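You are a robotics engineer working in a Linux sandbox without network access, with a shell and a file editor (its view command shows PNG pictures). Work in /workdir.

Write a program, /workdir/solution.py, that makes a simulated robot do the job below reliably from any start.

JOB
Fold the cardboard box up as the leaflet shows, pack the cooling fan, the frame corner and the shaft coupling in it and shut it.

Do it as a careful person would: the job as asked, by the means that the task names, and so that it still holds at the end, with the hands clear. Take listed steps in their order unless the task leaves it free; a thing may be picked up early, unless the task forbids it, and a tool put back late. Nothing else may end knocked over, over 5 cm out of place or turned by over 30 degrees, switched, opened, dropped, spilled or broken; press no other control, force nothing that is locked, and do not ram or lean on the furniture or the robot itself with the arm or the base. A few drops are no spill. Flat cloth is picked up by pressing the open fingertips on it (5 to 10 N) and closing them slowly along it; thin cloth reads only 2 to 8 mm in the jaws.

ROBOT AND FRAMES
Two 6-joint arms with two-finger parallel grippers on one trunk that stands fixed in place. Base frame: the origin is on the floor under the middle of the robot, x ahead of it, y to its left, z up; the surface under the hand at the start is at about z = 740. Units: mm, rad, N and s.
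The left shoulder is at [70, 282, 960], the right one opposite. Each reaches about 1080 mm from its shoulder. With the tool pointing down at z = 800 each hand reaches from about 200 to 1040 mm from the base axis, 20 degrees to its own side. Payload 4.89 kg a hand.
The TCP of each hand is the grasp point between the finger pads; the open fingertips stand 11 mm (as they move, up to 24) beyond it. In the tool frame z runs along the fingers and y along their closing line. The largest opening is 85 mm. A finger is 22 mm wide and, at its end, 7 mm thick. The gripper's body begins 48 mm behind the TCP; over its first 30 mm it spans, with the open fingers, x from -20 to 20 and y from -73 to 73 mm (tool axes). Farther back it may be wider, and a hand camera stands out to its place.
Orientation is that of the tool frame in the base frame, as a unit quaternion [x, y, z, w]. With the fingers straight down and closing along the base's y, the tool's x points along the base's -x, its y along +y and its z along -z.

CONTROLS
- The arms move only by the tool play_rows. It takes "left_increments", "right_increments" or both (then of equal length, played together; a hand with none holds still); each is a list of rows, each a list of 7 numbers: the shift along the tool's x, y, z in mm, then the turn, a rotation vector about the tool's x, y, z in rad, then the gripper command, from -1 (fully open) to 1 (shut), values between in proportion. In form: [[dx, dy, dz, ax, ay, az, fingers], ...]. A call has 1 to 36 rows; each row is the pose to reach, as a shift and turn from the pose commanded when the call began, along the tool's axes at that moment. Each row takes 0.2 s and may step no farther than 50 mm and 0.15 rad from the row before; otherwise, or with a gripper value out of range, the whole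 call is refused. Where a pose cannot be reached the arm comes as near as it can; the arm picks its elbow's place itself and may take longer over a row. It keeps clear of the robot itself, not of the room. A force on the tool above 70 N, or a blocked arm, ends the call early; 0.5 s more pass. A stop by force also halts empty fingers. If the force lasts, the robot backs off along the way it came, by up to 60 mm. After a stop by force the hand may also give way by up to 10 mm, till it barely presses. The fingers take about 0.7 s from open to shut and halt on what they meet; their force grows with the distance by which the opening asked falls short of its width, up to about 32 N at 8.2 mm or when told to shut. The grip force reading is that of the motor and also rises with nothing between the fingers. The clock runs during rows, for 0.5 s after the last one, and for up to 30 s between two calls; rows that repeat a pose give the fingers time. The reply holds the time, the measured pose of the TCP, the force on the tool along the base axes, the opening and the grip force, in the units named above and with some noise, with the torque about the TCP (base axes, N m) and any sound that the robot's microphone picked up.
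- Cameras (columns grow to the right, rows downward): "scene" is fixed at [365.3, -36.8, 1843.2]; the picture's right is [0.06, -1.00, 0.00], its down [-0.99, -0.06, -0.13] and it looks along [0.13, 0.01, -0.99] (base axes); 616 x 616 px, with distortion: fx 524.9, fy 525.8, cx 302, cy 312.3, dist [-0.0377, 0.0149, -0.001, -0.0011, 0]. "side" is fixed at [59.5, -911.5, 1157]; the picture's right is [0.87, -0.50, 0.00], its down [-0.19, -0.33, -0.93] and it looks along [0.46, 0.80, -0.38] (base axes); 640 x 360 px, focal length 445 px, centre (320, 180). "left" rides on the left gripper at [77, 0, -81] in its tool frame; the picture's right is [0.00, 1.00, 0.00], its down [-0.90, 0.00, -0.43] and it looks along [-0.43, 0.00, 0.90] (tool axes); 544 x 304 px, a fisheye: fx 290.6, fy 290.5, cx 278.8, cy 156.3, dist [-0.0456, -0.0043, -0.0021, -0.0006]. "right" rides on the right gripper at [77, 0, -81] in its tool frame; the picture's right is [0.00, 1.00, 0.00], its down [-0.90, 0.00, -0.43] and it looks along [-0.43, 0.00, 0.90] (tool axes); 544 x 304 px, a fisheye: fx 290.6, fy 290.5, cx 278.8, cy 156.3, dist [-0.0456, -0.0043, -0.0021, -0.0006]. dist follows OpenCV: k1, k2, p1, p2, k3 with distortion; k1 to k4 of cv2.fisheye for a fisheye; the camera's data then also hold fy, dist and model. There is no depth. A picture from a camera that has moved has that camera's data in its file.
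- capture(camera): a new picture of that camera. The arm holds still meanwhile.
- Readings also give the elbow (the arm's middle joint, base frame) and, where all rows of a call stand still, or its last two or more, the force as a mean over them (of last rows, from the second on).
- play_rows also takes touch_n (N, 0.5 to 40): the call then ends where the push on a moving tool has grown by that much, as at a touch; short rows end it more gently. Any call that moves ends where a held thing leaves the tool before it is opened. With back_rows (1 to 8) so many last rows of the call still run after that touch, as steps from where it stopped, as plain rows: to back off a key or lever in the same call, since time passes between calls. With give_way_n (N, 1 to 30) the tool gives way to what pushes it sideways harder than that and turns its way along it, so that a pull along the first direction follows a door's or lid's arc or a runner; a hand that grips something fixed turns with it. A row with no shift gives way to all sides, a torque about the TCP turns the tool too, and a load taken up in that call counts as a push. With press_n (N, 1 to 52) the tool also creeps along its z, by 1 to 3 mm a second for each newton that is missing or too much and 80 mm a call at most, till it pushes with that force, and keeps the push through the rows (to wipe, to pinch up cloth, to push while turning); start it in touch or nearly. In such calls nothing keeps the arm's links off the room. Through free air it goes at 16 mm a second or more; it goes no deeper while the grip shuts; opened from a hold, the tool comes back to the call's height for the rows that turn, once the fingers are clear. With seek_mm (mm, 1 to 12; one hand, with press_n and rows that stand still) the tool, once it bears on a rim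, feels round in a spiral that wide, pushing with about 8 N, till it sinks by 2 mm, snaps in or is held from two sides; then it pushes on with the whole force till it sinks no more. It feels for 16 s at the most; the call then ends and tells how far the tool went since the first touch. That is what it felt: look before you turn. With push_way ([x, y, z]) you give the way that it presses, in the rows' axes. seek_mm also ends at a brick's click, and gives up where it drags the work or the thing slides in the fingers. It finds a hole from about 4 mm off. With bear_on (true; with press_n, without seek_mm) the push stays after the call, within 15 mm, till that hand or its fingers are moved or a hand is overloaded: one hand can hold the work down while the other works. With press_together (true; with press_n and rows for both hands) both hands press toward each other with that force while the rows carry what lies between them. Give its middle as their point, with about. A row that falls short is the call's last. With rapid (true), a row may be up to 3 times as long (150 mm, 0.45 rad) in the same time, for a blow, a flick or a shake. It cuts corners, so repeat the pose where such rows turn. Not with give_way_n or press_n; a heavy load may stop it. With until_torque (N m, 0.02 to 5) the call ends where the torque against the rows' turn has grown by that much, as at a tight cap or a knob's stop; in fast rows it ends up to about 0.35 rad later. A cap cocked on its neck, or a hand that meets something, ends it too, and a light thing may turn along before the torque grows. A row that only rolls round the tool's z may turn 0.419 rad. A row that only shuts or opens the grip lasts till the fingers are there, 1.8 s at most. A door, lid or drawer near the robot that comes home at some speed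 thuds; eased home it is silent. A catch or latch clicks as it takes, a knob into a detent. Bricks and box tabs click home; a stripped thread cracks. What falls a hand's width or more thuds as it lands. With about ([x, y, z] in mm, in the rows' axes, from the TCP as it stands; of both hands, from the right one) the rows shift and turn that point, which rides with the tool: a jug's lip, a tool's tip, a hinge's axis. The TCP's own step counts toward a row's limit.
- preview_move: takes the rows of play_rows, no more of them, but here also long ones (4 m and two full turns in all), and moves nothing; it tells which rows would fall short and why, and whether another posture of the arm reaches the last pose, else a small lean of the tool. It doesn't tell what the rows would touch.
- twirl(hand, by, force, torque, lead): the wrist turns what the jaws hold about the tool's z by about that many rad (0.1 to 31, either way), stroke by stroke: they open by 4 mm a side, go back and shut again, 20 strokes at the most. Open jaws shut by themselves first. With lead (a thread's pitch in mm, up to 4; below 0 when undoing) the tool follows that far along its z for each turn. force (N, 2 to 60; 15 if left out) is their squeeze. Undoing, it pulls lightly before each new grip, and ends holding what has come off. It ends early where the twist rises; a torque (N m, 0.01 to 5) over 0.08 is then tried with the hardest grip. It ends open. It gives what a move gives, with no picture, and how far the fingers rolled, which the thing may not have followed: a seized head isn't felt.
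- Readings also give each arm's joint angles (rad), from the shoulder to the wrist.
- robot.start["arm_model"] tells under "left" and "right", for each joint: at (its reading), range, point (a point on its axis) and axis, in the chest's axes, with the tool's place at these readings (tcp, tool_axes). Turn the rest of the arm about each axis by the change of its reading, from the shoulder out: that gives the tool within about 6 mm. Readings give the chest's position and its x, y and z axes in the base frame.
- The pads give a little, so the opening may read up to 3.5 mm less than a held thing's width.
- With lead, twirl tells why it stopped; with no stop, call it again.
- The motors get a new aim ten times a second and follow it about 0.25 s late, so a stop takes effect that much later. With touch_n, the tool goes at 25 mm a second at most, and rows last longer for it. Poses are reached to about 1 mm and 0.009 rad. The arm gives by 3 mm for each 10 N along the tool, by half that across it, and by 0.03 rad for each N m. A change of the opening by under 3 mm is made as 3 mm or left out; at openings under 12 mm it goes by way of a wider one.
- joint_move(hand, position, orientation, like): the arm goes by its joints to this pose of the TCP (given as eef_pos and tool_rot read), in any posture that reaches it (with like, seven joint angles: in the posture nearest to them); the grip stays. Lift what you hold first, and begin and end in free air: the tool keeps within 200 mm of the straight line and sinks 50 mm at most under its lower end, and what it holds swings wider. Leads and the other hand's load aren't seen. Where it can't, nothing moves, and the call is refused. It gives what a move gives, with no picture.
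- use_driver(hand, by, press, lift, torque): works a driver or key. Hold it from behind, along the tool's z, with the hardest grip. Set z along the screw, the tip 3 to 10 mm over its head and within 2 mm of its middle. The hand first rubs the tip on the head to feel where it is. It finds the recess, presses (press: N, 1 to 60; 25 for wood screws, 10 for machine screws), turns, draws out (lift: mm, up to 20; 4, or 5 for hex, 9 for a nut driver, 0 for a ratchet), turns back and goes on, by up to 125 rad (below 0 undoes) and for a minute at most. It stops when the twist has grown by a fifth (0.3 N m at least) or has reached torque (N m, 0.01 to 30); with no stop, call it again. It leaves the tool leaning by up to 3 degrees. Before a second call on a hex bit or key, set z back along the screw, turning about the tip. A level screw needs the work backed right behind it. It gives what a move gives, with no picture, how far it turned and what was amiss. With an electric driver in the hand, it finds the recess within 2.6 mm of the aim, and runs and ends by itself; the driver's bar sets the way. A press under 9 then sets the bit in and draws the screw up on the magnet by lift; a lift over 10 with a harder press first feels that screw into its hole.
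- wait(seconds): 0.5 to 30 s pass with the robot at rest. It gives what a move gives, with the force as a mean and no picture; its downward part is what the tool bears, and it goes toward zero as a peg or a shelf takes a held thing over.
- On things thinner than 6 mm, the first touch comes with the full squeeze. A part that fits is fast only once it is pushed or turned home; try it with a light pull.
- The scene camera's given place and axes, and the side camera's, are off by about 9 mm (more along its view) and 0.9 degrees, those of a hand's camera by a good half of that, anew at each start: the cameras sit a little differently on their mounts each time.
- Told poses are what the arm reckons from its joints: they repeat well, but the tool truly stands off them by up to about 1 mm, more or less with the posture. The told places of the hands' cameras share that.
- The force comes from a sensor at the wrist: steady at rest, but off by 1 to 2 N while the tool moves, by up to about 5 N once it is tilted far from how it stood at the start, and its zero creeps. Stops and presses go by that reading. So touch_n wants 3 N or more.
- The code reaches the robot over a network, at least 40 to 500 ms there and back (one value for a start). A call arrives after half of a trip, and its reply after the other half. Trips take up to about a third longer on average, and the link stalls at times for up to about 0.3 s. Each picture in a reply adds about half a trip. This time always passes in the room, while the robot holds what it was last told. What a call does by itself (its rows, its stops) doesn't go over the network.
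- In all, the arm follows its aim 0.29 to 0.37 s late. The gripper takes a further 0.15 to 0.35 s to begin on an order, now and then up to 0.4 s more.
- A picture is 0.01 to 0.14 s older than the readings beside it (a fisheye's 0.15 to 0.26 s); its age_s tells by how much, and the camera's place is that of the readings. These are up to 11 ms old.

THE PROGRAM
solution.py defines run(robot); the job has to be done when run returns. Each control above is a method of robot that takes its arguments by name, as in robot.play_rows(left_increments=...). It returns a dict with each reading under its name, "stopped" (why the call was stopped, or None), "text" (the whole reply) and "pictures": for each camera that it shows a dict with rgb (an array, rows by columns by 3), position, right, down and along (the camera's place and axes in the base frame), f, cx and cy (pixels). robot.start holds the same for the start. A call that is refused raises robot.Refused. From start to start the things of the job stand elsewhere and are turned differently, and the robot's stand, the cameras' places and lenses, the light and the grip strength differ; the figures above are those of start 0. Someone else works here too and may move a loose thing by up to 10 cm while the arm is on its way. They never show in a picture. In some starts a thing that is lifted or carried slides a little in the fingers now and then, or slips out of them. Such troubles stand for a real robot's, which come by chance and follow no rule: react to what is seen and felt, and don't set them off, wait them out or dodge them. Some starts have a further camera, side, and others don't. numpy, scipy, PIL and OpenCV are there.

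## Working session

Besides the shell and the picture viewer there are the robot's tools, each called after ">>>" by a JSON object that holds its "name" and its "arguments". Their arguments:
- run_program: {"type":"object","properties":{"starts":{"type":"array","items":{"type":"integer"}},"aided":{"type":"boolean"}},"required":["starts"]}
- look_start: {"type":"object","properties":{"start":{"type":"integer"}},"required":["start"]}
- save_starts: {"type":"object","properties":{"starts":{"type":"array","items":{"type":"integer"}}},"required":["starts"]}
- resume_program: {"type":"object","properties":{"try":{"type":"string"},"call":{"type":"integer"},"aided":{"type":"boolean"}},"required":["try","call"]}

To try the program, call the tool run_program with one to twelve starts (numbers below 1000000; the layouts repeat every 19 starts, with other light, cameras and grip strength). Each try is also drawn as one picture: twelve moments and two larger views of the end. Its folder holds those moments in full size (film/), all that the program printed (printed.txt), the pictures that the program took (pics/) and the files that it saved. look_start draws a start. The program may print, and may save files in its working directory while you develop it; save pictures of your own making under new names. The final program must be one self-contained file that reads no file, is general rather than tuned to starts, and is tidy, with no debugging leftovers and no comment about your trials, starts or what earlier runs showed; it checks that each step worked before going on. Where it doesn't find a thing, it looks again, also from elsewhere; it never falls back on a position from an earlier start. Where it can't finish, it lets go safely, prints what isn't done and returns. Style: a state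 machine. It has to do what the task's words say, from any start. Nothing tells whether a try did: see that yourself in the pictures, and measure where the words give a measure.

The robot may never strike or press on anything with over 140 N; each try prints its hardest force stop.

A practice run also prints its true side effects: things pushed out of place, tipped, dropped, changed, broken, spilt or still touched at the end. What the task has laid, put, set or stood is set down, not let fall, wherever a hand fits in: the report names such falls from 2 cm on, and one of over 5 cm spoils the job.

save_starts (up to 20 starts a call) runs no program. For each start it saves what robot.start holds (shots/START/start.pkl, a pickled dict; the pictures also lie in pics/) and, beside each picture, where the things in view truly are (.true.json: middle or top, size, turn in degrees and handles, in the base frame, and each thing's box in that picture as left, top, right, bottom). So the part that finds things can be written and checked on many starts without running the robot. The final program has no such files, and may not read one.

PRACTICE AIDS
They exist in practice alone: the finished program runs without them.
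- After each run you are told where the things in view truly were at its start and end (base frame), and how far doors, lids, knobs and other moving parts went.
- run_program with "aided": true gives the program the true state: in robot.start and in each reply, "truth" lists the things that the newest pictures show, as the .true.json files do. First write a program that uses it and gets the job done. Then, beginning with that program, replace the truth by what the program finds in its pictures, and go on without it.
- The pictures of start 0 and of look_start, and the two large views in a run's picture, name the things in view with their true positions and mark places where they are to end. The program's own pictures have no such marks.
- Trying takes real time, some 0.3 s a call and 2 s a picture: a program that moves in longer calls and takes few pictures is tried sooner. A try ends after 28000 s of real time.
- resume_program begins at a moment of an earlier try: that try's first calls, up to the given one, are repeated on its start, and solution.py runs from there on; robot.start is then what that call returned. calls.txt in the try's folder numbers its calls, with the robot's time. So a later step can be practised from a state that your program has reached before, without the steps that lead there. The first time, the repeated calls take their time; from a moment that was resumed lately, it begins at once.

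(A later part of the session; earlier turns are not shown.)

View /tmp/m409.png

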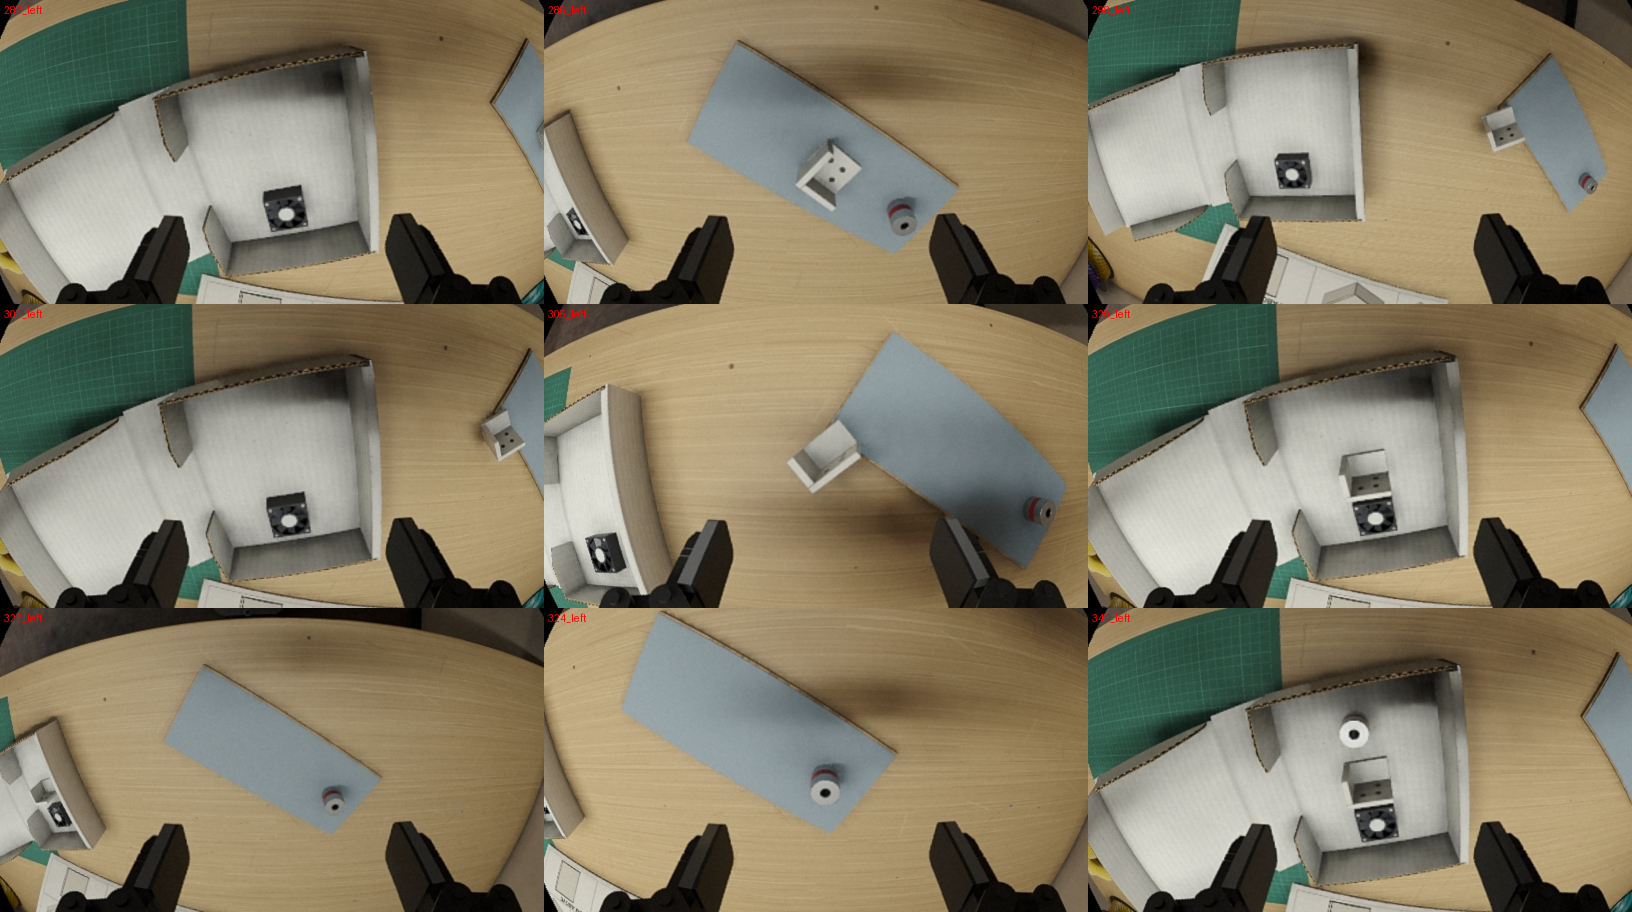

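>>> {"name": "run_program", "arguments": {"starts": [412,413,414,415,416,417,418,419,420,421,422,423]}}

```text
start 412: the program ran to its end; ended at 778 s after 295 calls; force stops 0; side effects: none; picture: runs/071_start412/film.png
truly, at the start (base frame, mm): cardboard box middle [512.0, -221.0, 741.0], turned -165.0 degrees; cooling fan middle [727.0, 126.0, 758.0], turned -74.0 degrees; cardboard box inside top [512.0, -222.0, 743.0], turned -165.0 degrees; frame corner middle [643.0, 111.0, 762.0], turned -88.0 degrees; shaft coupling middle [559.0, 96.0, 763.0], turned -80.0 degrees; spares board middle [643.0, 111.0, 744.0], turned -80.0 degrees; cardboard box inner wall middle [467.0, -56.0, 741.0], turned to -0.0 degrees (shut 90.0, open 0.0); cardboard box left back ear middle [660.0, -292.0, 741.0], turned to 0.0 degrees (shut 90.0, open 0.0); cardboard box left side middle [632.0, -188.0, 741.0], turned to 0.0 degrees (shut 90.0, open 0.0); cardboard box back wall middle [541.0, -326.0, 741.0], turned to -0.0 degrees (shut 90.0, open 0.0); cardboard box left front ear middle [603.0, -84.0, 741.0], turned to -0.0 degrees (shut 90.0, open 0.0); cardboard box wall top middle [475.0, -85.0, 741.0], turned to -0.0 degrees (shut 90.0, open 0.0); cardboard box leaflet middle [853.0, -261.0, 873.0], turned -72.0 degrees; cardboard box front wall middle [483.0, -115.0, 741.0], turned to -0.0 degrees (shut 90.0, open 0.0); cardboard box left lid wing middle [678.0, -400.0, 741.0], turned to 0.0 degrees (shut 90.0, open 0.0); cardboard box lid middle [568.0, -426.0, 741.0], turned to 0.0 degrees (shut 90.0, open 0.0)
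truly, at the end (base frame, mm): cardboard box middle [578.0, -218.0, 741.0], turned -179.0 degrees; cooling fan middle [629.0, -222.0, 753.0], turned -89.0 degrees; cardboard box inside top [578.0, -220.0, 743.0], turned -179.0 degrees; frame corner middle [577.0, -240.0, 757.0], turned -90.0 degrees; shaft coupling middle [525.0, -225.0, 758.0], turned -77.0 degrees; cardboard box wall top middle [576.0, -140.0, 796.0], turned to 93.0 degrees (shut 90.0, open 0.0); cardboard box lid middle [578.0, -226.0, 795.0], turned to 93.3 degrees (shut 90.0, open 0.0); cardboard box right front ear middle [509.0, -141.0, 769.0], turned to 89.6 degrees (shut 90.0, open 0.0); cardboard box lid flap middle [576.0, -148.0, 770.0], turned to 86.5 degrees (shut 90.0, open 0.0); cardboard box front wall middle [576.0, -137.0, 769.0], turned to 89.5 degrees (shut 90.0, open 0.0); cardboard box inner wall middle [576.0, -144.0, 769.0], turned to 86.2 degrees (shut 90.0, open 0.0); cardboard box right lid wing middle [486.0, -224.0, 774.0], turned to 92.0 degrees (shut 90.0, open 0.0); cardboard box right side middle [481.0, -220.0, 769.0], turned to 89.8 degrees (shut 90.0, open 0.0); cardboard box left front ear middle [644.0, -139.0, 769.0], turned to 89.6 degrees (shut 90.0, open 0.0); cardboard box left lid wing middle [669.0, -221.0, 774.0], turned to 92.8 degrees (shut 90.0, open 0.0); cardboard box left side middle [674.0, -217.0, 769.0], turned to 89.8 degrees (shut 90.0, open 0.0)
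truly, parts that move: cardboard box inner wall turns from 90 (shut) to 0 (open) degrees: -0 at the start, -0 to 109.2 on the way, 86.2 at the end; cardboard box left back ear turns from 90 (shut) to 0 (open) degrees: 0 at the start, -61.7 to 156.1 on the way, 89.5 at the end; cardboard box left side turns from 90 (shut) to 0 (open) degrees: 0 at the start, 0 to 154.2 on the way, 89.8 at the end; cardboard box back wall turns from 90 (shut) to 0 (open) degrees: -0 at the start, -0.4 to 90.5 on the way, 87.8 at the end; cardboard box left front ear turns from 90 (shut) to 0 (open) degrees: -0 at the start, -61.8 to 156.3 on the way, 89.6 at the end; cardboard box wall top turns from 90 (shut) to 0 (open) degrees: -0 at the start, -0 to 98.1 on the way, 93 at the end; cardboard box front wall turns from 90 (shut) to 0 (open) degrees: -0 at the start, -0 to 90.5 on the way, 89.5 at the end; cardboard box left lid wing turns from 90 (shut) to 0 (open) degrees: 0 at the start, 0 to 93.9 on the way, 92.8 at the end
The box is folded, packed and shut.

start 413: the program ran to its end; ended at 748 s after 299 calls; force stops 0; side effects: none; picture: runs/071_start413/film.png
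truly, at the start (base frame, mm): cardboard box middle [480.0, -55.0, 741.0], turned -161.0 degrees; cooling fan middle [414.0, 257.0, 758.0], turned 141.0 degrees; cardboard box inside top [480.0, -57.0, 743.0], turned -161.0 degrees; frame corner middle [474.0, 318.0, 762.0], turned 127.0 degrees; shaft coupling middle [534.0, 378.0, 763.0], turned 135.0 degrees; cardboard box back wall middle [516.0, -158.0, 741.0], turned to -0.0 degrees (shut 90.0, open 0.0); cardboard box left back ear middle [632.0, -115.0, 741.0], turned to 0.0 degrees (shut 90.0, open 0.0); cardboard box lid middle [551.0, -256.0, 741.0], turned to 0.0 degrees (shut 90.0, open 0.0); cardboard box left side middle [597.0, -14.0, 741.0], turned to 0.0 degrees (shut 90.0, open 0.0); cardboard box left lid wing middle [658.0, -222.0, 741.0], turned to 0.0 degrees (shut 90.0, open 0.0); cardboard box right back ear middle [398.0, -198.0, 741.0], turned to 0.0 degrees (shut 90.0, open 0.0); cardboard box right side middle [362.0, -97.0, 741.0], turned to 0.0 degrees (shut 90.0, open 0.0); cardboard box right lid wing middle [445.0, -297.0, 741.0], turned to 0.0 degrees (shut 90.0, open 0.0); cardboard box leaflet middle [825.0, -157.0, 873.0], turned -96.0 degrees; cardboard box front wall middle [443.0, 48.0, 741.0], turned to -0.0 degrees (shut 90.0, open 0.0); cardboard box left front ear middle [561.0, 87.0, 741.0], turned to -0.0 degrees (shut 90.0, open 0.0)
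truly, at the end (base frame, mm): cardboard box middle [536.0, -33.0, 741.0], turned 169.0 degrees; cooling fan middle [586.0, -49.0, 753.0], turned 79.0 degrees; cardboard box inside top [536.0, -35.0, 743.0], turned 169.0 degrees; frame corner middle [542.0, -21.0, 757.0], turned 78.0 degrees; shaft coupling middle [483.0, -28.0, 758.0], turned 123.0 degrees; cardboard box wall top middle [551.0, 44.0, 797.0], turned to 86.1 degrees (shut 90.0, open 0.0); cardboard box lid middle [535.0, -40.0, 798.0], turned to 91.3 degrees (shut 90.0, open 0.0); cardboard box lid flap middle [549.0, 36.0, 776.0], turned to 88.3 degrees (shut 90.0, open 0.0); cardboard box right front ear middle [485.0, 57.0, 769.0], turned to 89.6 degrees (shut 90.0, open 0.0); cardboard box inner wall middle [550.0, 40.0, 770.0], turned to 93.1 degrees (shut 90.0, open 0.0); cardboard box front wall middle [552.0, 47.0, 769.0], turned to 89.5 degrees (shut 90.0, open 0.0); cardboard box right lid wing middle [446.0, -19.0, 777.0], turned to 92.0 degrees (shut 90.0, open 0.0); cardboard box right side middle [441.0, -15.0, 769.0], turned to 89.5 degrees (shut 90.0, open 0.0); cardboard box left front ear middle [617.0, 31.0, 769.0], turned to 89.6 degrees (shut 90.0, open 0.0); cardboard box left lid wing middle [625.0, -54.0, 777.0], turned to 92.7 degrees (shut 90.0, open 0.0); cardboard box left side middle [631.0, -51.0, 769.0], turned to 89.7 degrees (shut 90.0, open 0.0)
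truly, parts that move: cardboard box back wall turns from 90 (shut) to 0 (open) degrees: -0 at the start, -0 to 90.5 on the way, 87.6 at the end; cardboard box left back ear turns from 90 (shut) to 0 (open) degrees: 0 at the start, -57.7 to 156.4 on the way, 89.5 at the end; cardboard box lid turns from 90 (shut) to 0 (open) degrees: 0 at the start, -1.2 to 91.3 on the way, 91.3 at the end; cardboard box left side turns from 90 (shut) to 0 (open) degrees: 0 at the start, 0 to 152.8 on the way, 89.7 at the end; cardboard box left lid wing turns from 90 (shut) to 0 (open) degrees: 0 at the start, 0 to 93.8 on the way, 92.7 at the end; cardboard box right back ear turns from 90 (shut) to 0 (open) degrees: 0 at the start, -49.1 to 156.3 on the way, 89.5 at the end; cardboard box right side turns from 90 (shut) to 0 (open) degrees: 0 at the start, 0 to 149.6 on the way, 89.5 at the end; cardboard box right lid wing turns from 90 (shut) to 0 (open) degrees: 0 at the start, 0 to 93.2 on the way, 92 at the end
NEAR_SIDE: the near side panel stands at 0 degrees
The box is folded, packed and shut.

start 414: the program ran to its end; ended at 656 s after 278 calls; force stops 0; side effects: none; picture: runs/071_start414/film.png
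truly, at the start (base frame, mm): cardboard box middle [428.0, -38.0, 741.0], turned -178.0 degrees; cooling fan middle [650.0, 244.0, 758.0], turned -102.0 degrees; cardboard box inside top [428.0, -40.0, 743.0], turned -178.0 degrees; frame corner middle [569.0, 271.0, 762.0], turned -116.0 degrees; shaft coupling middle [488.0, 298.0, 763.0], turned -108.0 degrees; spares board middle [569.0, 271.0, 744.0], turned -108.0 degrees; cardboard box left side middle [552.0, -34.0, 741.0], turned to 0.0 degrees (shut 90.0, open 0.0); cardboard box left back ear middle [555.0, -142.0, 741.0], turned to 0.0 degrees (shut 90.0, open 0.0); cardboard box left front ear middle [549.0, 73.0, 741.0], turned to -0.0 degrees (shut 90.0, open 0.0); cardboard box back wall middle [431.0, -148.0, 741.0], turned to -0.0 degrees (shut 90.0, open 0.0); cardboard box front wall middle [425.0, 71.0, 741.0], turned to -0.0 degrees (shut 90.0, open 0.0); cardboard box leaflet middle [836.0, -138.0, 873.0], turned -105.0 degrees; cardboard box left lid wing middle [548.0, -251.0, 741.0], turned to 0.0 degrees (shut 90.0, open 0.0); cardboard box wall top middle [424.0, 102.0, 741.0], turned to -0.0 degrees (shut 90.0, open 0.0); cardboard box inner wall middle [423.0, 132.0, 741.0], turned to 0.0 degrees (shut 90.0, open 0.0); cardboard box lid middle [435.0, -251.0, 741.0], turned to 0.0 degrees (shut 90.0, open 0.0)
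truly, at the end (base frame, mm): cardboard box middle [575.0, -96.0, 741.0], turned 160.0 degrees; cooling fan middle [622.0, -119.0, 753.0], turned -111.0 degrees; cardboard box inside top [574.0, -98.0, 743.0], turned 160.0 degrees; frame corner middle [567.0, -118.0, 757.0], turned -112.0 degrees; shaft coupling middle [528.0, -82.0, 758.0], turned -128.0 degrees; cardboard box wall top middle [602.0, -23.0, 797.0], turned to 85.0 degrees (shut 90.0, open 0.0); cardboard box lid middle [572.0, -103.0, 798.0], turned to 91.0 degrees (shut 90.0, open 0.0); cardboard box lid flap middle [599.0, -30.0, 777.0], turned to 88.6 degrees (shut 90.0, open 0.0); cardboard box right front ear middle [539.0, 1.0, 769.0], turned to 89.6 degrees (shut 90.0, open 0.0); cardboard box inner wall middle [601.0, -26.0, 770.0], turned to 94.2 degrees (shut 90.0, open 0.0); cardboard box front wall middle [603.0, -19.0, 769.0], turned to 89.5 degrees (shut 90.0, open 0.0); cardboard box right lid wing middle [488.0, -68.0, 777.0], turned to 91.8 degrees (shut 90.0, open 0.0); cardboard box right side middle [484.0, -63.0, 769.0], turned to 89.6 degrees (shut 90.0, open 0.0); cardboard box left front ear middle [665.0, -46.0, 769.0], turned to 89.6 degrees (shut 90.0, open 0.0); cardboard box left lid wing middle [659.0, -131.0, 777.0], turned to 92.9 degrees (shut 90.0, open 0.0); cardboard box left side middle [665.0, -130.0, 769.0], turned to 90.2 degrees (shut 90.0, open 0.0)
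truly, parts that move: cardboard box left side turns from 90 (shut) to 0 (open) degrees: 0 at the start, 0 to 153 on the way, 90.2 at the end; cardboard box left back ear turns from 90 (shut) to 0 (open) degrees: 0 at the start, -58.2 to 156.3 on the way, 89.5 at the end; cardboard box left front ear turns from 90 (shut) to 0 (open) degrees: -0 at the start, -58.2 to 156.9 on the way, 89.6 at the end; cardboard box back wall turns from 90 (shut) to 0 (open) degrees: -0 at the start, -0.2 to 90.5 on the way, 87.6 at the end; cardboard box front wall turns from 90 (shut) to 0 (open) degrees: -0 at the start, -0 to 90.5 on the way, 89.5 at the end; cardboard box left lid wing turns from 90 (shut) to 0 (open) degrees: 0 at the start, 0 to 93.8 on the way, 92.9 at the end; cardboard box wall top turns from 90 (shut) to 0 (open) degrees: -0 at the start, -0 to 98.1 on the way, 85 at the end; cardboard box inner wall turns from 90 (shut) to 0 (open) degrees: 0 at the start, 0 to 109.5 on the way, 94.2 at the end
The box is folded, packed and shut.

start 415: the program ran to its end; ended at 788 s after 318 calls; force stops 0; side effects: none; picture: runs/071_start415/film.png
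truly, at the start (base frame, mm): cardboard box middle [405.0, -161.0, 741.0], turned 164.0 degrees; cooling fan middle [355.0, 280.0, 758.0], turned -19.0 degrees; cardboard box inside top [404.0, -163.0, 743.0], turned 164.0 degrees; frame corner middle [319.0, 203.0, 762.0], turned -33.0 degrees; shaft coupling middle [284.0, 126.0, 763.0], turned -25.0 degrees; cardboard box leaflet middle [707.0, -95.0, 873.0], turned -83.0 degrees; cardboard box left side middle [524.0, -196.0, 741.0], turned to 0.0 degrees (shut 90.0, open 0.0); cardboard box left front ear middle [554.0, -93.0, 741.0], turned to -0.0 degrees (shut 90.0, open 0.0); cardboard box front wall middle [435.0, -56.0, 741.0], turned to -0.0 degrees (shut 90.0, open 0.0); cardboard box wall top middle [444.0, -27.0, 741.0], turned to -0.0 degrees (shut 90.0, open 0.0); cardboard box left back ear middle [494.0, -299.0, 741.0], turned to 0.0 degrees (shut 90.0, open 0.0); cardboard box inner wall middle [453.0, 3.0, 741.0], turned to 0.0 degrees (shut 90.0, open 0.0); cardboard box back wall middle [374.0, -266.0, 741.0], turned to -0.0 degrees (shut 90.0, open 0.0); cardboard box right side middle [286.0, -126.0, 741.0], turned to 0.0 degrees (shut 90.0, open 0.0); cardboard box right front ear middle [316.0, -23.0, 741.0], turned to -0.0 degrees (shut 90.0, open 0.0); cardboard box left lid wing middle [453.0, -401.0, 741.0], turned to 0.0 degrees (shut 90.0, open 0.0)
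truly, at the end (base frame, mm): cardboard box middle [462.0, 40.0, 741.0], turned 179.0 degrees; cooling fan middle [517.0, 36.0, 753.0], turned -93.0 degrees; cardboard box inside top [462.0, 38.0, 743.0], turned 179.0 degrees; frame corner middle [462.0, 14.0, 757.0], turned -90.0 degrees; shaft coupling middle [408.0, 33.0, 758.0], turned -25.0 degrees; cardboard box wall top middle [463.0, 118.0, 797.0], turned to 89.1 degrees (shut 90.0, open 0.0); cardboard box lid middle [462.0, 33.0, 799.0], turned to 90.8 degrees (shut 90.0, open 0.0); cardboard box lid flap middle [463.0, 110.0, 778.0], turned to 88.7 degrees (shut 90.0, open 0.0); cardboard box right front ear middle [395.0, 119.0, 769.0], turned to 89.6 degrees (shut 90.0, open 0.0); cardboard box inner wall middle [463.0, 115.0, 770.0], turned to 90.1 degrees (shut 90.0, open 0.0); cardboard box front wall middle [463.0, 122.0, 769.0], turned to 89.5 degrees (shut 90.0, open 0.0); cardboard box right lid wing middle [370.0, 38.0, 778.0], turned to 92.1 degrees (shut 90.0, open 0.0); cardboard box right side middle [365.0, 41.0, 769.0], turned to 89.5 degrees (shut 90.0, open 0.0); cardboard box left front ear middle [530.0, 118.0, 769.0], turned to 89.6 degrees (shut 90.0, open 0.0); cardboard box left lid wing middle [553.0, 36.0, 778.0], turned to 92.7 degrees (shut 90.0, open 0.0); cardboard box left side middle [558.0, 39.0, 769.0], turned to 89.8 degrees (shut 90.0, open 0.0)
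truly, parts that move: cardboard box left side turns from 90 (shut) to 0 (open) degrees: 0 at the start, 0 to 153.3 on the way, 89.8 at the end; cardboard box left front ear turns from 90 (shut) to 0 (open) degrees: -0 at the start, -59.3 to 157 on the way, 89.6 at the end; cardboard box front wall turns from 90 (shut) to 0 (open) degrees: -0 at the start, -0 to 90.4 on the way, 89.5 at the end; cardboard box wall top turns from 90 (shut) to 0 (open) degrees: -0 at the start, -0 to 98.1 on the way, 89.1 at the end; cardboard box left back ear turns from 90 (shut) to 0 (open) degrees: 0 at the start, -59.2 to 157.3 on the way, 89.5 at the end; cardboard box inner wall turns from 90 (shut) to 0 (open) degrees: 0 at the start, 0 to 108.5 on the way, 90.1 at the end; cardboard box back wall turns from 90 (shut) to 0 (open) degrees: -0 at the start, -0.5 to 90.5 on the way, 87.6 at the end; cardboard box right side turns from 90 (shut) to 0 (open) degrees: 0 at the start, 0 to 151.2 on the way, 89.5 at the end
NEAR_WING: the near wing panel stands at 0 degrees
The box is folded, packed and shut.

start 416: the program ran to its end; ended at 753 s after 289 calls; force stops 0; side effects: none; picture: runs/071_start416/film.png
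truly, at the start (base frame, mm): cardboard box middle [534.0, -306.0, 741.0], turned 177.0 degrees; cooling fan middle [503.0, 206.0, 758.0], turned 71.0 degrees; cardboard box inside top [534.0, -308.0, 743.0], turned 177.0 degrees; frame corner middle [580.0, 170.0, 762.0], turned 57.0 degrees; shaft coupling middle [658.0, 134.0, 763.0], turned 65.0 degrees; spares board middle [580.0, 170.0, 744.0], turned 65.0 degrees; cardboard box left back ear middle [653.0, -419.0, 741.0], turned to 0.0 degrees (shut 90.0, open 0.0); cardboard box back wall middle [529.0, -415.0, 741.0], turned to -0.0 degrees (shut 90.0, open 0.0); cardboard box left lid wing middle [637.0, -528.0, 741.0], turned to 0.0 degrees (shut 90.0, open 0.0); cardboard box left side middle [658.0, -312.0, 741.0], turned to 0.0 degrees (shut 90.0, open 0.0); cardboard box lid middle [524.0, -519.0, 741.0], turned to 0.0 degrees (shut 90.0, open 0.0); cardboard box leaflet middle [821.0, -213.0, 873.0], turned -92.0 degrees; cardboard box inner wall middle [542.0, -135.0, 741.0], turned to 0.0 degrees (shut 90.0, open 0.0); cardboard box right back ear middle [405.0, -408.0, 741.0], turned to 0.0 degrees (shut 90.0, open 0.0); cardboard box lid flap middle [520.0, -618.0, 741.0], turned to 0.0 degrees (shut 90.0, open 0.0); cardboard box left front ear middle [663.0, -204.0, 741.0], turned to -0.0 degrees (shut 90.0, open 0.0)
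truly, at the end (base frame, mm): cardboard box middle [564.0, -257.0, 741.0], turned 180.0 degrees; cooling fan middle [615.0, -262.0, 753.0], turned 89.0 degrees; cardboard box inside top [564.0, -259.0, 743.0], turned 180.0 degrees; frame corner middle [564.0, -242.0, 757.0], turned 88.0 degrees; shaft coupling middle [512.0, -262.0, 758.0], turned 66.0 degrees; cardboard box wall top middle [564.0, -179.0, 796.0], turned to 93.4 degrees (shut 90.0, open 0.0); cardboard box lid middle [564.0, -265.0, 799.0], turned to 90.4 degrees (shut 90.0, open 0.0); cardboard box lid flap middle [564.0, -187.0, 779.0], turned to 89.1 degrees (shut 90.0, open 0.0); cardboard box right front ear middle [497.0, -179.0, 769.0], turned to 89.6 degrees (shut 90.0, open 0.0); cardboard box front wall middle [564.0, -176.0, 769.0], turned to 89.5 degrees (shut 90.0, open 0.0); cardboard box inner wall middle [564.0, -183.0, 769.0], turned to 85.8 degrees (shut 90.0, open 0.0); cardboard box right lid wing middle [472.0, -260.0, 778.0], turned to 92.2 degrees (shut 90.0, open 0.0); cardboard box right side middle [467.0, -257.0, 769.0], turned to 89.8 degrees (shut 90.0, open 0.0); cardboard box left front ear middle [631.0, -179.0, 769.0], turned to 89.6 degrees (shut 90.0, open 0.0); cardboard box left lid wing middle [655.0, -261.0, 778.0], turned to 92.8 degrees (shut 90.0, open 0.0); cardboard box left side middle [660.0, -258.0, 769.0], turned to 90.0 degrees (shut 90.0, open 0.0)
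truly, parts that move: cardboard box left back ear turns from 90 (shut) to 0 (open) degrees: 0 at the start, -62.6 to 157.1 on the way, 89.5 at the end; cardboard box back wall turns from 90 (shut) to 0 (open) degrees: -0 at the start, -0.4 to 90.5 on the way, 87.6 at the end; cardboard box left lid wing turns from 90 (shut) to 0 (open) degrees: 0 at the start, 0 to 93.8 on the way, 92.8 at the end; cardboard box left side turns from 90 (shut) to 0 (open) degrees: 0 at the start, 0 to 154.5 on the way, 90 at the end; cardboard box lid turns from 90 (shut) to 0 (open) degrees: 0 at the start, -0.7 to 90.4 on the way, 90.4 at the end; cardboard box inner wall turns from 90 (shut) to 0 (open) degrees: 0 at the start, 0 to 109.2 on the way, 85.8 at the end; cardboard box right back ear turns from 90 (shut) to 0 (open) degrees: 0 at the start, -51.8 to 157.6 on the way, 89.5 at the end; cardboard box lid flap turns from 90 (shut) to 0 (open) degrees: 0 at the start, 0 to 105.9 on the way, 89.1 at the end
The box is folded, packed and shut.

start 417: the program ran to its end; ended at 755 s after 321 calls; force stops 0; side effects: none; picture: runs/071_start417/film.png
truly, at the start (base frame, mm): cardboard box middle [412.0, -149.0, 741.0], turned -172.0 degrees; cooling fan middle [339.0, 156.0, 758.0], turned 108.0 degrees; cardboard box inside top [412.0, -151.0, 743.0], turned -172.0 degrees; frame corner middle [422.0, 173.0, 762.0], turned 94.0 degrees; shaft coupling middle [505.0, 190.0, 763.0], turned 102.0 degrees; cardboard box leaflet middle [682.0, -201.0, 873.0], turned -89.0 degrees; cardboard box left back ear middle [549.0, -238.0, 741.0], turned to 0.0 degrees (shut 90.0, open 0.0); cardboard box left side middle [535.0, -132.0, 741.0],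 turned to 0.0 degrees (shut 90.0, open 0.0); cardboard box back wall middle [427.0, -257.0, 741.0], turned to -0.0 degrees (shut 90.0, open 0.0); spares board middle [422.0, 173.0, 744.0], turned 102.0 degrees; cardboard box left lid wing middle [553.0, -348.0, 741.0], turned to 0.0 degrees (shut 90.0, open 0.0); cardboard box left front ear middle [520.0, -25.0, 741.0], turned to -0.0 degrees (shut 90.0, open 0.0); cardboard box lid middle [441.0, -360.0, 741.0], turned to 0.0 degrees (shut 90.0, open 0.0); cardboard box front wall middle [397.0, -41.0, 741.0], turned to -0.0 degrees (shut 90.0, open 0.0); cardboard box wall top middle [392.0, -10.0, 741.0], turned to -0.0 degrees (shut 90.0, open 0.0); cardboard box right back ear middle [303.0, -272.0, 741.0], turned to 0.0 degrees (shut 90.0, open 0.0)
truly, at the end (base frame, mm): cardboard box middle [430.0, -275.0, 741.0], turned 180.0 degrees; cooling fan middle [482.0, -281.0, 753.0], turned 91.0 degrees; cardboard box inside top [430.0, -277.0, 743.0], turned 180.0 degrees; frame corner middle [430.0, -261.0, 757.0], turned 89.0 degrees; shaft coupling middle [379.0, -279.0, 758.0], turned 101.0 degrees; cardboard box wall top middle [431.0, -197.0, 797.0], turned to 86.2 degrees (shut 90.0, open 0.0); cardboard box lid middle [430.0, -283.0, 796.0], turned to 92.4 degrees (shut 90.0, open 0.0); cardboard box lid flap middle [431.0, -205.0, 773.0], turned to 87.4 degrees (shut 90.0, open 0.0); cardboard box right front ear middle [363.0, -197.0, 769.0], turned to 89.6 degrees (shut 90.0, open 0.0); cardboard box inner wall middle [431.0, -201.0, 770.0], turned to 93.0 degrees (shut 90.0, open 0.0); cardboard box front wall middle [431.0, -194.0, 769.0], turned to 89.5 degrees (shut 90.0, open 0.0); cardboard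 box right lid wing middle [339.0, -279.0, 775.0], turned to 92.6 degrees (shut 90.0, open 0.0); cardboard box left front ear middle [498.0, -197.0, 769.0], turned to 89.6 degrees (shut 90.0, open 0.0); cardboard box right side middle [334.0, -275.0, 769.0], turned to 89.3 degrees (shut 90.0, open 0.0); cardboard box left lid wing middle [521.0, -279.0, 775.0], turned to 92.9 degrees (shut 90.0, open 0.0); cardboard box left side middle [527.0, -276.0, 769.0], turned to 89.5 degrees (shut 90.0, open 0.0)
truly, parts that move: cardboard box left back ear turns from 90 (shut) to 0 (open) degrees: 0 at the start, -57 to 156.8 on the way, 89.5 at the end; cardboard box left side turns from 90 (shut) to 0 (open) degrees: 0 at the start, 0 to 152.6 on the way, 89.5 at the end; cardboard box back wall turns from 90 (shut) to 0 (open) degrees: -0 at the start, -0 to 90.5 on the way, 87.7 at the end; cardboard box left lid wing turns from 90 (shut) to 0 (open) degrees: 0 at the start, 0 to 93.8 on the way, 92.9 at the end; cardboard box left front ear turns from 90 (shut) to 0 (open) degrees: -0 at the start, -57 to 157.7 on the way, 89.6 at the end; cardboard box lid turns from 90 (shut) to 0 (open) degrees: 0 at the start, -1.3 to 92.4 on the way, 92.4 at the end; cardboard box front wall turns from 90 (shut) to 0 (open) degrees: -0 at the start, -0 to 90.5 on the way, 89.5 at the end; cardboard box wall top turns from 90 (shut) to 0 (open) degrees: -0 at the start, -0 to 98.1 on the way, 86.2 at the end
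The box is folded, packed and shut.

start 418: the program ran to its end; ended at 761 s after 301 calls; force stops 0; side effects: none; picture: runs/071_start418/film.png
truly, at the start (base frame, mm): cardboard box middle [424.0, -193.0, 741.0], turned 179.0 degrees; cooling fan middle [617.0, 293.0, 758.0], turned -7.0 degrees; cardboard box inside top [424.0, -195.0, 743.0], turned 179.0 degrees; frame corner middle [598.0, 210.0, 762.0], turned -21.0 degrees; shaft coupling middle [578.0, 127.0, 763.0], turned -13.0 degrees; spares board middle [598.0, 210.0, 744.0], turned -13.0 degrees; cardboard box left back ear middle [546.0, -303.0, 741.0], turned to 0.0 degrees (shut 90.0, open 0.0); cardboard box left side middle [548.0, -195.0, 741.0], turned to 0.0 degrees (shut 90.0, open 0.0); cardboard box leaflet middle [814.0, -259.0, 873.0], turned -94.0 degrees; cardboard box left lid wing middle [534.0, -412.0, 741.0], turned to 0.0 degrees (shut 90.0, open 0.0); cardboard box back wall middle [422.0, -303.0, 741.0], turned to -0.0 degrees (shut 90.0, open 0.0); cardboard box left front ear middle [549.0, -88.0, 741.0], turned to -0.0 degrees (shut 90.0, open 0.0); cardboard box lid middle [421.0, -407.0, 741.0], turned to 0.0 degrees (shut 90.0, open 0.0); cardboard box front wall middle [425.0, -84.0, 741.0], turned to -0.0 degrees (shut 90.0, open 0.0); cardboard box wall top middle [426.0, -53.0, 741.0], turned to -0.0 degrees (shut 90.0, open 0.0); cardboard box right back ear middle [298.0, -299.0, 741.0], turned to 0.0 degrees (shut 90.0, open 0.0)
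truly, at the end (base frame, mm): cardboard box middle [554.0, -63.0, 741.0], turned -180.0 degrees; cooling fan middle [608.0, -66.0, 753.0], turned -88.0 degrees; cardboard box inside top [554.0, -64.0, 743.0], turned -180.0 degrees; frame corner middle [552.0, -86.0, 757.0], turned -89.0 degrees; shaft coupling middle [501.0, -68.0, 758.0], turned -13.0 degrees; cardboard box wall top middle [553.0, 16.0, 797.0], turned to 88.5 degrees (shut 90.0, open 0.0); cardboard box lid middle [554.0, -70.0, 797.0], turned to 91.7 degrees (shut 90.0, open 0.0); cardboard box lid flap middle [553.0, 8.0, 775.0], turned to 88.0 degrees (shut 90.0, open 0.0); cardboard box right front ear middle [486.0, 15.0, 769.0], turned to 89.6 degrees (shut 90.0, open 0.0); cardboard box inner wall middle [553.0, 12.0, 770.0], turned to 90.8 degrees (shut 90.0, open 0.0); cardboard box front wall middle [553.0, 19.0, 769.0], turned to 89.5 degrees (shut 90.0, open 0.0); cardboard box right lid wing middle [462.0, -67.0, 776.0], turned to 92.0 degrees (shut 90.0, open 0.0); cardboard box right side middle [457.0, -63.0, 769.0], turned to 89.7 degrees (shut 90.0, open 0.0); cardboard box left front ear middle [620.0, 16.0, 769.0], turned to 89.6 degrees (shut 90.0, open 0.0); cardboard box left lid wing middle [645.0, -65.0, 776.0], turned to 92.7 degrees (shut 90.0, open 0.0); cardboard box left side middle [650.0, -62.0, 769.0], turned to 89.8 degrees (shut 90.0, open 0.0)
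truly, parts that move: cardboard box left back ear turns from 90 (shut) to 0 (open) degrees: 0 at the start, -59.3 to 157.1 on the way, 89.5 at the end; cardboard box left side turns from 90 (shut) to 0 (open) degrees: 0 at the start, 0 to 153.3 on the way, 89.8 at the end; cardboard box left lid wing turns from 90 (shut) to 0 (open) degrees: 0 at the start, 0 to 93.8 on the way, 92.7 at the end; cardboard box back wall turns from 90 (shut) to 0 (open) degrees: -0 at the start, -0.1 to 90.5 on the way, 87.7 at the end; cardboard box left front ear turns from 90 (shut) to 0 (open) degrees: -0 at the start, -59.4 to 157.5 on the way, 89.6 at the end; cardboard box lid turns from 90 (shut) to 0 (open) degrees: 0 at the start, -1.1 to 91.7 on the way, 91.7 at the end; cardboard box front wall turns from 90 (shut) to 0 (open) degrees: -0 at the start, -0 to 90.5 on the way, 89.5 at the end; cardboard box wall top turns from 90 (shut) to 0 (open) degrees: -0 at the start, -0 to 98.1 on the way, 88.5 at the end
The box is folded, packed and shut.

start 419: the program ran to its end; ended at 832 s after 333 calls; force stops 0; side effects: none; picture: runs/071_start419/film.png
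truly, at the start (base frame, mm): cardboard box middle [445.0, -116.0, 741.0], turned -160.0 degrees; cooling fan middle [613.0, 142.0, 758.0], turned -131.0 degrees; cardboard box inside top [446.0, -117.0, 743.0], turned -160.0 degrees; frame corner middle [554.0, 204.0, 762.0], turned -145.0 degrees; shaft coupling middle [496.0, 266.0, 763.0], turned -137.0 degrees; cardboard box leaflet middle [807.0, -177.0, 873.0], turned -74.0 degrees; cardboard box left back ear middle [599.0, -174.0, 741.0], turned to 0.0 degrees (shut 90.0, open 0.0); cardboard box left lid wing middle [626.0, -280.0, 741.0], turned to 0.0 degrees (shut 90.0, open 0.0); cardboard box left side middle [562.0, -73.0, 741.0], turned to 0.0 degrees (shut 90.0, open 0.0); cardboard box back wall middle [483.0, -218.0, 741.0], turned to -0.0 degrees (shut 90.0, open 0.0); cardboard box lid middle [518.0, -316.0, 741.0], turned to 0.0 degrees (shut 90.0, open 0.0); spares board middle [554.0, 204.0, 744.0], turned -137.0 degrees; cardboard box lid flap middle [552.0, -409.0, 741.0], turned to 0.0 degrees (shut 90.0, open 0.0); cardboard box left front ear middle [525.0, 28.0, 741.0], turned to -0.0 degrees (shut 90.0, open 0.0); cardboard box right lid wing middle [413.0, -358.0, 741.0], turned to 0.0 degrees (shut 90.0, open 0.0); cardboard box right back ear middle [366.0, -259.0, 741.0], turned to 0.0 degrees (shut 90.0, open 0.0)
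truly, at the end (base frame, mm): cardboard box middle [573.0, -232.0, 741.0], turned 180.0 degrees; cooling fan middle [622.0, -237.0, 753.0], turned -93.0 degrees; cardboard box inside top [573.0, -234.0, 743.0], turned 180.0 degrees; frame corner middle [571.0, -254.0, 757.0], turned -92.0 degrees; shaft coupling middle [520.0, -236.0, 756.0], turned -91.0 degrees; cardboard box wall top middle [574.0, -154.0, 796.0], turned to 93.4 degrees (shut 90.0, open 0.0); cardboard box lid middle [573.0, -239.0, 797.0], turned to 92.2 degrees (shut 90.0, open 0.0); cardboard box lid flap middle [574.0, -162.0, 774.0], turned to 87.5 degrees (shut 90.0, open 0.0); cardboard box right front ear middle [507.0, -153.0, 769.0], turned to 89.6 degrees (shut 90.0, open 0.0); cardboard box front wall middle [574.0, -150.0, 769.0], turned to 89.5 degrees (shut 90.0, open 0.0); cardboard box inner wall middle [574.0, -158.0, 769.0], turned to 85.9 degrees (shut 90.0, open 0.0); cardboard box right lid wing middle [482.0, -235.0, 775.0], turned to 92.5 degrees (shut 90.0, open 0.0); cardboard box right side middle [477.0, -231.0, 769.0], turned to 89.6 degrees (shut 90.0, open 0.0); cardboard box left front ear middle [641.0, -154.0, 769.0], turned to 89.6 degrees (shut 90.0, open 0.0); cardboard box left lid wing middle [664.0, -237.0, 775.0], turned to 93.1 degrees (shut 90.0, open 0.0); cardboard box left side middle [670.0, -233.0, 769.0], turned to 90.1 degrees (shut 90.0, open 0.0)
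truly, parts that move: cardboard box left back ear turns from 90 (shut) to 0 (open) degrees: 0 at the start, -56.9 to 157.4 on the way, 89.5 at the end; cardboard box left lid wing turns from 90 (shut) to 0 (open) degrees: 0 at the start, 0 to 93.9 on the way, 93.1 at the end; cardboard box left side turns from 90 (shut) to 0 (open) degrees: 0 at the start, 0 to 152.6 on the way, 90.1 at the end; cardboard box back wall turns from 90 (shut) to 0 (open) degrees: -0 at the start, -0 to 90.5 on the way, 87.7 at the end; cardboard box lid turns from 90 (shut) to 0 (open) degrees: 0 at the start, -0.8 to 92.2 on the way, 92.2 at the end; cardboard box lid flap turns from 90 (shut) to 0 (open) degrees: 0 at the start, 0 to 109.1 on the way, 87.5 at the end; cardboard box left front ear turns from 90 (shut) to 0 (open) degrees: -0 at the start, -57 to 156.9 on the way, 89.6 at the end; cardboard box right lid wing turns from 90 (shut) to 0 (open) degrees: 0 at the start, 0 to 93.5 on the way, 92.5 at the end
NEAR_SIDE: the near side panel stands at 0 degrees
PACK: stopped in row 14 (left hand): the held thing left the tool; the commanded pose is now the measured one
The box is folded, packed and shut.

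start 420: the program ran to its end; ended at 755 s after 298 calls; force stops 0; side effects: none; picture: runs/071_start420/film.png
truly, at the start (base frame, mm): cardboard box middle [429.0, -149.0, 741.0], turned -154.0 degrees; cooling fan middle [625.0, 177.0, 758.0], turned -108.0 degrees; cardboard box inside top [430.0, -151.0, 743.0], turned -154.0 degrees; frame corner middle [547.0, 212.0, 762.0], turned -122.0 degrees; shaft coupling middle [470.0, 247.0, 763.0], turned -114.0 degrees; cardboard box left side middle [540.0, -94.0, 741.0], turned to 0.0 degrees (shut 90.0, open 0.0); cardboard box left back ear middle [588.0, -190.0, 741.0], turned to 0.0 degrees (shut 90.0, open 0.0); cardboard box back wall middle [478.0, -247.0, 741.0], turned to -0.0 degrees (shut 90.0, open 0.0); cardboard box left front ear middle [492.0, 2.0, 741.0], turned to -0.0 degrees (shut 90.0, open 0.0); cardboard box left lid wing middle [627.0, -293.0, 741.0], turned to 0.0 degrees (shut 90.0, open 0.0); cardboard box front wall middle [380.0, -51.0, 741.0], turned to -0.0 degrees (shut 90.0, open 0.0); cardboard box lid middle [524.0, -340.0, 741.0], turned to 0.0 degrees (shut 90.0, open 0.0); spares board middle [547.0, 212.0, 744.0], turned -114.0 degrees; cardboard box wall top middle [367.0, -24.0, 741.0], turned to -0.0 degrees (shut 90.0, open 0.0); cardboard box right side middle [318.0, -205.0, 741.0], turned to 0.0 degrees (shut 90.0, open 0.0); cardboard box right back ear middle [366.0, -301.0, 741.0], turned to 0.0 degrees (shut 90.0, open 0.0)
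truly, at the end (base frame, mm): cardboard box middle [579.0, -187.0, 741.0], turned 180.0 degrees; cooling fan middle [630.0, -191.0, 753.0], turned -92.0 degrees; cardboard box inside top [579.0, -189.0, 743.0], turned 180.0 degrees; frame corner middle [577.0, -208.0, 757.0], turned -92.0 degrees; shaft coupling middle [526.0, -190.0, 758.0], turned -114.0 degrees; cardboard box wall top middle [579.0, -109.0, 796.0], turned to 93.7 degrees (shut 90.0, open 0.0); cardboard box lid middle [579.0, -194.0, 797.0], turned to 91.7 degrees (shut 90.0, open 0.0); cardboard box lid flap middle [579.0, -117.0, 775.0], turned to 88.0 degrees (shut 90.0, open 0.0); cardboard box right front ear middle [512.0, -108.0, 769.0], turned to 89.6 degrees (shut 90.0, open 0.0); cardboard box front wall middle [579.0, -105.0, 769.0], turned to 89.5 degrees (shut 90.0, open 0.0); cardboard box inner wall middle [579.0, -113.0, 769.0], turned to 85.6 degrees (shut 90.0, open 0.0); cardboard box right lid wing middle [487.0, -190.0, 776.0], turned to 92.0 degrees (shut 90.0, open 0.0); cardboard box left front ear middle [646.0, -109.0, 769.0], turned to 89.6 degrees (shut 90.0, open 0.0); cardboard box right side middle [482.0, -187.0, 769.0], turned to 89.7 degrees (shut 90.0, open 0.0); cardboard box left lid wing middle [669.0, -191.0, 776.0], turned to 92.8 degrees (shut 90.0, open 0.0); cardboard box left side middle [675.0, -188.0, 769.0], turned to 90.0 degrees (shut 90.0, open 0.0)
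truly, parts that move: cardboard box left side turns from 90 (shut) to 0 (open) degrees: 0 at the start, 0 to 152.4 on the way, 90 at the end; cardboard box left back ear turns from 90 (shut) to 0 (open) degrees: 0 at the start, -56.2 to 157.5 on the way, 89.5 at the end; cardboard box back wall turns from 90 (shut) to 0 (open) degrees: -0 at the start, -0.2 to 90.5 on the way, 87.7 at the end; cardboard box left front ear turns from 90 (shut) to 0 (open) degrees: -0 at the start, -56.3 to 156.9 on the way, 89.6 at the end; cardboard box left lid wing turns from 90 (shut) to 0 (open) degrees: 0 at the start, 0 to 93.9 on the way, 92.8 at the end; cardboard box front wall turns from 90 (shut) to 0 (open) degrees: -0 at the start, -0 to 90.5 on the way, 89.5 at the end; cardboard box lid turns from 90 (shut) to 0 (open) degrees: 0 at the start, -0.8 to 91.7 on the way, 91.7 at the end; cardboard box wall top turns from 90 (shut) to 0 (open) degrees: -0 at the start, -0 to 98 on the way, 93.7 at the end
FAR_SIDE: the far side panel stands at 1 degrees
The box is folded, packed and shut.

start 421: the program ran to its end; ended at 715 s after 312 calls; force stops 0; side effects: none; picture: runs/071_start421/film.png
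truly, at the start (base frame, mm): cardboard box middle [506.0, -252.0, 741.0], turned -158.0 degrees; cooling fan middle [594.0, 83.0, 758.0], turned -142.0 degrees; cardboard box inside top [507.0, -254.0, 743.0], turned -158.0 degrees; frame corner middle [549.0, 155.0, 762.0], turned -156.0 degrees; shaft coupling middle [504.0, 228.0, 763.0], turned -148.0 degrees; spares board middle [549.0, 155.0, 744.0], turned -148.0 degrees; cardboard box back wall middle [547.0, -354.0, 741.0], turned to -0.0 degrees (shut 90.0, open 0.0); cardboard box left back ear middle [661.0, -306.0, 741.0], turned to 0.0 degrees (shut 90.0, open 0.0); cardboard box leaflet middle [810.0, -258.0, 873.0], turned -84.0 degrees; cardboard box left side middle [621.0, -206.0, 741.0], turned to 0.0 degrees (shut 90.0, open 0.0); cardboard box lid middle [585.0, -450.0, 741.0], turned to 0.0 degrees (shut 90.0, open 0.0); cardboard box left lid wing middle [692.0, -412.0, 741.0], turned to 0.0 degrees (shut 90.0, open 0.0); cardboard box right back ear middle [431.0, -398.0, 741.0], turned to 0.0 degrees (shut 90.0, open 0.0); cardboard box front wall middle [466.0, -151.0, 741.0], turned to -0.0 degrees (shut 90.0, open 0.0); cardboard box left front ear middle [581.0, -106.0, 741.0], turned to -0.0 degrees (shut 90.0, open 0.0); cardboard box right side middle [391.0, -298.0, 741.0], turned to 0.0 degrees (shut 90.0, open 0.0)
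truly, at the end (base frame, mm): cardboard box middle [571.0, -226.0, 741.0], turned -180.0 degrees; cooling fan middle [620.0, -230.0, 753.0], turned -91.0 degrees; cardboard box inside top [571.0, -228.0, 743.0], turned -180.0 degrees; frame corner middle [567.0, -248.0, 757.0], turned -91.0 degrees; shaft coupling middle [520.0, -229.0, 758.0], turned -149.0 degrees; cardboard box wall top middle [571.0, -147.0, 797.0], turned to 89.1 degrees (shut 90.0, open 0.0); cardboard box lid middle [571.0, -233.0, 799.0], turned to 90.5 degrees (shut 90.0, open 0.0); cardboard box lid flap middle [571.0, -156.0, 779.0], turned to 89.0 degrees (shut 90.0, open 0.0); cardboard box right front ear middle [504.0, -148.0, 769.0], turned to 89.6 degrees (shut 90.0, open 0.0); cardboard box inner wall middle [571.0, -151.0, 770.0], turned to 90.1 degrees (shut 90.0, open 0.0); cardboard box front wall middle [571.0, -144.0, 769.0], turned to 89.5 degrees (shut 90.0, open 0.0); cardboard box right lid wing middle [480.0, -229.0, 778.0], turned to 92.0 degrees (shut 90.0, open 0.0); cardboard box right side middle [475.0, -226.0, 769.0], turned to 89.4 degrees (shut 90.0, open 0.0); cardboard box left front ear middle [638.0, -147.0, 769.0], turned to 89.6 degrees (shut 90.0, open 0.0); cardboard box left lid wing middle [662.0, -229.0, 778.0], turned to 92.8 degrees (shut 90.0, open 0.0); cardboard box left side middle [668.0, -226.0, 769.0], turned to 90.0 degrees (shut 90.0, open 0.0)
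truly, parts that move: cardboard box back wall turns from 90 (shut) to 0 (open) degrees: -0 at the start, -0.4 to 90.5 on the way, 87.6 at the end; cardboard box left back ear turns from 90 (shut) to 0 (open) degrees: 0 at the start, -56.9 to 157.2 on the way, 89.5 at the end; cardboard box left side turns from 90 (shut) to 0 (open) degrees: 0 at the start, 0 to 152.6 on the way, 90 at the end; cardboard box lid turns from 90 (shut) to 0 (open) degrees: 0 at the start, -0.7 to 90.5 on the way, 90.5 at the end; cardboard box left lid wing turns from 90 (shut) to 0 (open) degrees: 0 at the start, 0 to 93.8 on the way, 92.8 at the end; cardboard box right back ear turns from 90 (shut) to 0 (open) degrees: 0 at the start, -50.6 to 157.5 on the way, 89.5 at the end; cardboard box front wall turns from 90 (shut) to 0 (open) degrees: -0 at the start, -0 to 90.5 on the way, 89.5 at the end; cardboard box left front ear turns from 90 (shut) to 0 (open) degrees: -0 at the start, -57 to 156.7 on the way, 89.6 at the end
The box is folded, packed and shut.

start 422: the program ran to its end; ended at 685 s after 274 calls; force stops 0; side effects: none; picture: runs/071_start422/film.png
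truly, at the start (base frame, mm): cardboard box middle [482.0, -260.0, 741.0], turned 160.0 degrees; cooling fan middle [554.0, 134.0, 758.0], turned 171.0 degrees; cardboard box inside top [482.0, -261.0, 743.0], turned 160.0 degrees; frame corner middle [575.0, 216.0, 762.0], turned 157.0 degrees; shaft coupling middle [597.0, 299.0, 763.0], turned 165.0 degrees; spares board middle [575.0, 216.0, 744.0], turned 165.0 degrees; cardboard box wall top middle [531.0, -128.0, 741.0], turned to -0.0 degrees (shut 90.0, open 0.0); cardboard box front wall middle [521.0, -157.0, 741.0], turned to -0.0 degrees (shut 90.0, open 0.0); cardboard box inner wall middle [542.0, -100.0, 741.0], turned to 0.0 degrees (shut 90.0, open 0.0); cardboard box left front ear middle [636.0, -202.0, 741.0], turned to -0.0 degrees (shut 90.0, open 0.0); cardboard box right front ear middle [404.0, -116.0, 741.0], turned to -0.0 degrees (shut 90.0, open 0.0); cardboard box left side middle [599.0, -303.0, 741.0], turned to -0.0 degrees (shut 90.0, open 0.0); cardboard box right side middle [366.0, -216.0, 741.0], turned to -0.0 degrees (shut 90.0, open 0.0); cardboard box back wall middle [444.0, -362.0, 741.0], turned to -0.0 degrees (shut 90.0, open 0.0); cardboard box left back ear middle [561.0, -404.0, 741.0], turned to 0.0 degrees (shut 90.0, open 0.0); cardboard box right back ear middle [329.0, -317.0, 741.0], turned to 0.0 degrees (shut 90.0, open 0.0)
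truly, at the end (base frame, mm): cardboard box middle [580.0, -237.0, 741.0], turned 179.0 degrees; cooling fan middle [632.0, -241.0, 753.0], turned 88.0 degrees; cardboard box inside top [580.0, -238.0, 743.0], turned 179.0 degrees; frame corner middle [584.0, -220.0, 757.0], turned 88.0 degrees; shaft coupling middle [528.0, -238.0, 758.0], turned 163.0 degrees; cardboard box wall top middle [582.0, -158.0, 796.0], turned to 93.4 degrees (shut 90.0, open 0.0); cardboard box lid middle [580.0, -244.0, 799.0], turned to 90.8 degrees (shut 90.0, open 0.0); cardboard box lid flap middle [582.0, -167.0, 778.0], turned to 88.7 degrees (shut 90.0, open 0.0); cardboard box right front ear middle [515.0, -157.0, 769.0], turned to 89.6 degrees (shut 90.0, open 0.0); cardboard box front wall middle [582.0, -155.0, 769.0], turned to 89.5 degrees (shut 90.0, open 0.0); cardboard box inner wall middle [582.0, -162.0, 769.0], turned to 85.9 degrees (shut 90.0, open 0.0); cardboard box right lid wing middle [489.0, -238.0, 778.0], turned to 92.4 degrees (shut 90.0, open 0.0); cardboard box left front ear middle [649.0, -160.0, 769.0], turned to 89.6 degrees (shut 90.0, open 0.0); cardboard box right side middle [484.0, -235.0, 769.0], turned to 89.6 degrees (shut 90.0, open 0.0); cardboard box left lid wing middle [671.0, -242.0, 778.0], turned to 92.7 degrees (shut 90.0, open 0.0); cardboard box left side middle [677.0, -239.0, 769.0], turned to 90.0 degrees (shut 90.0, open 0.0)
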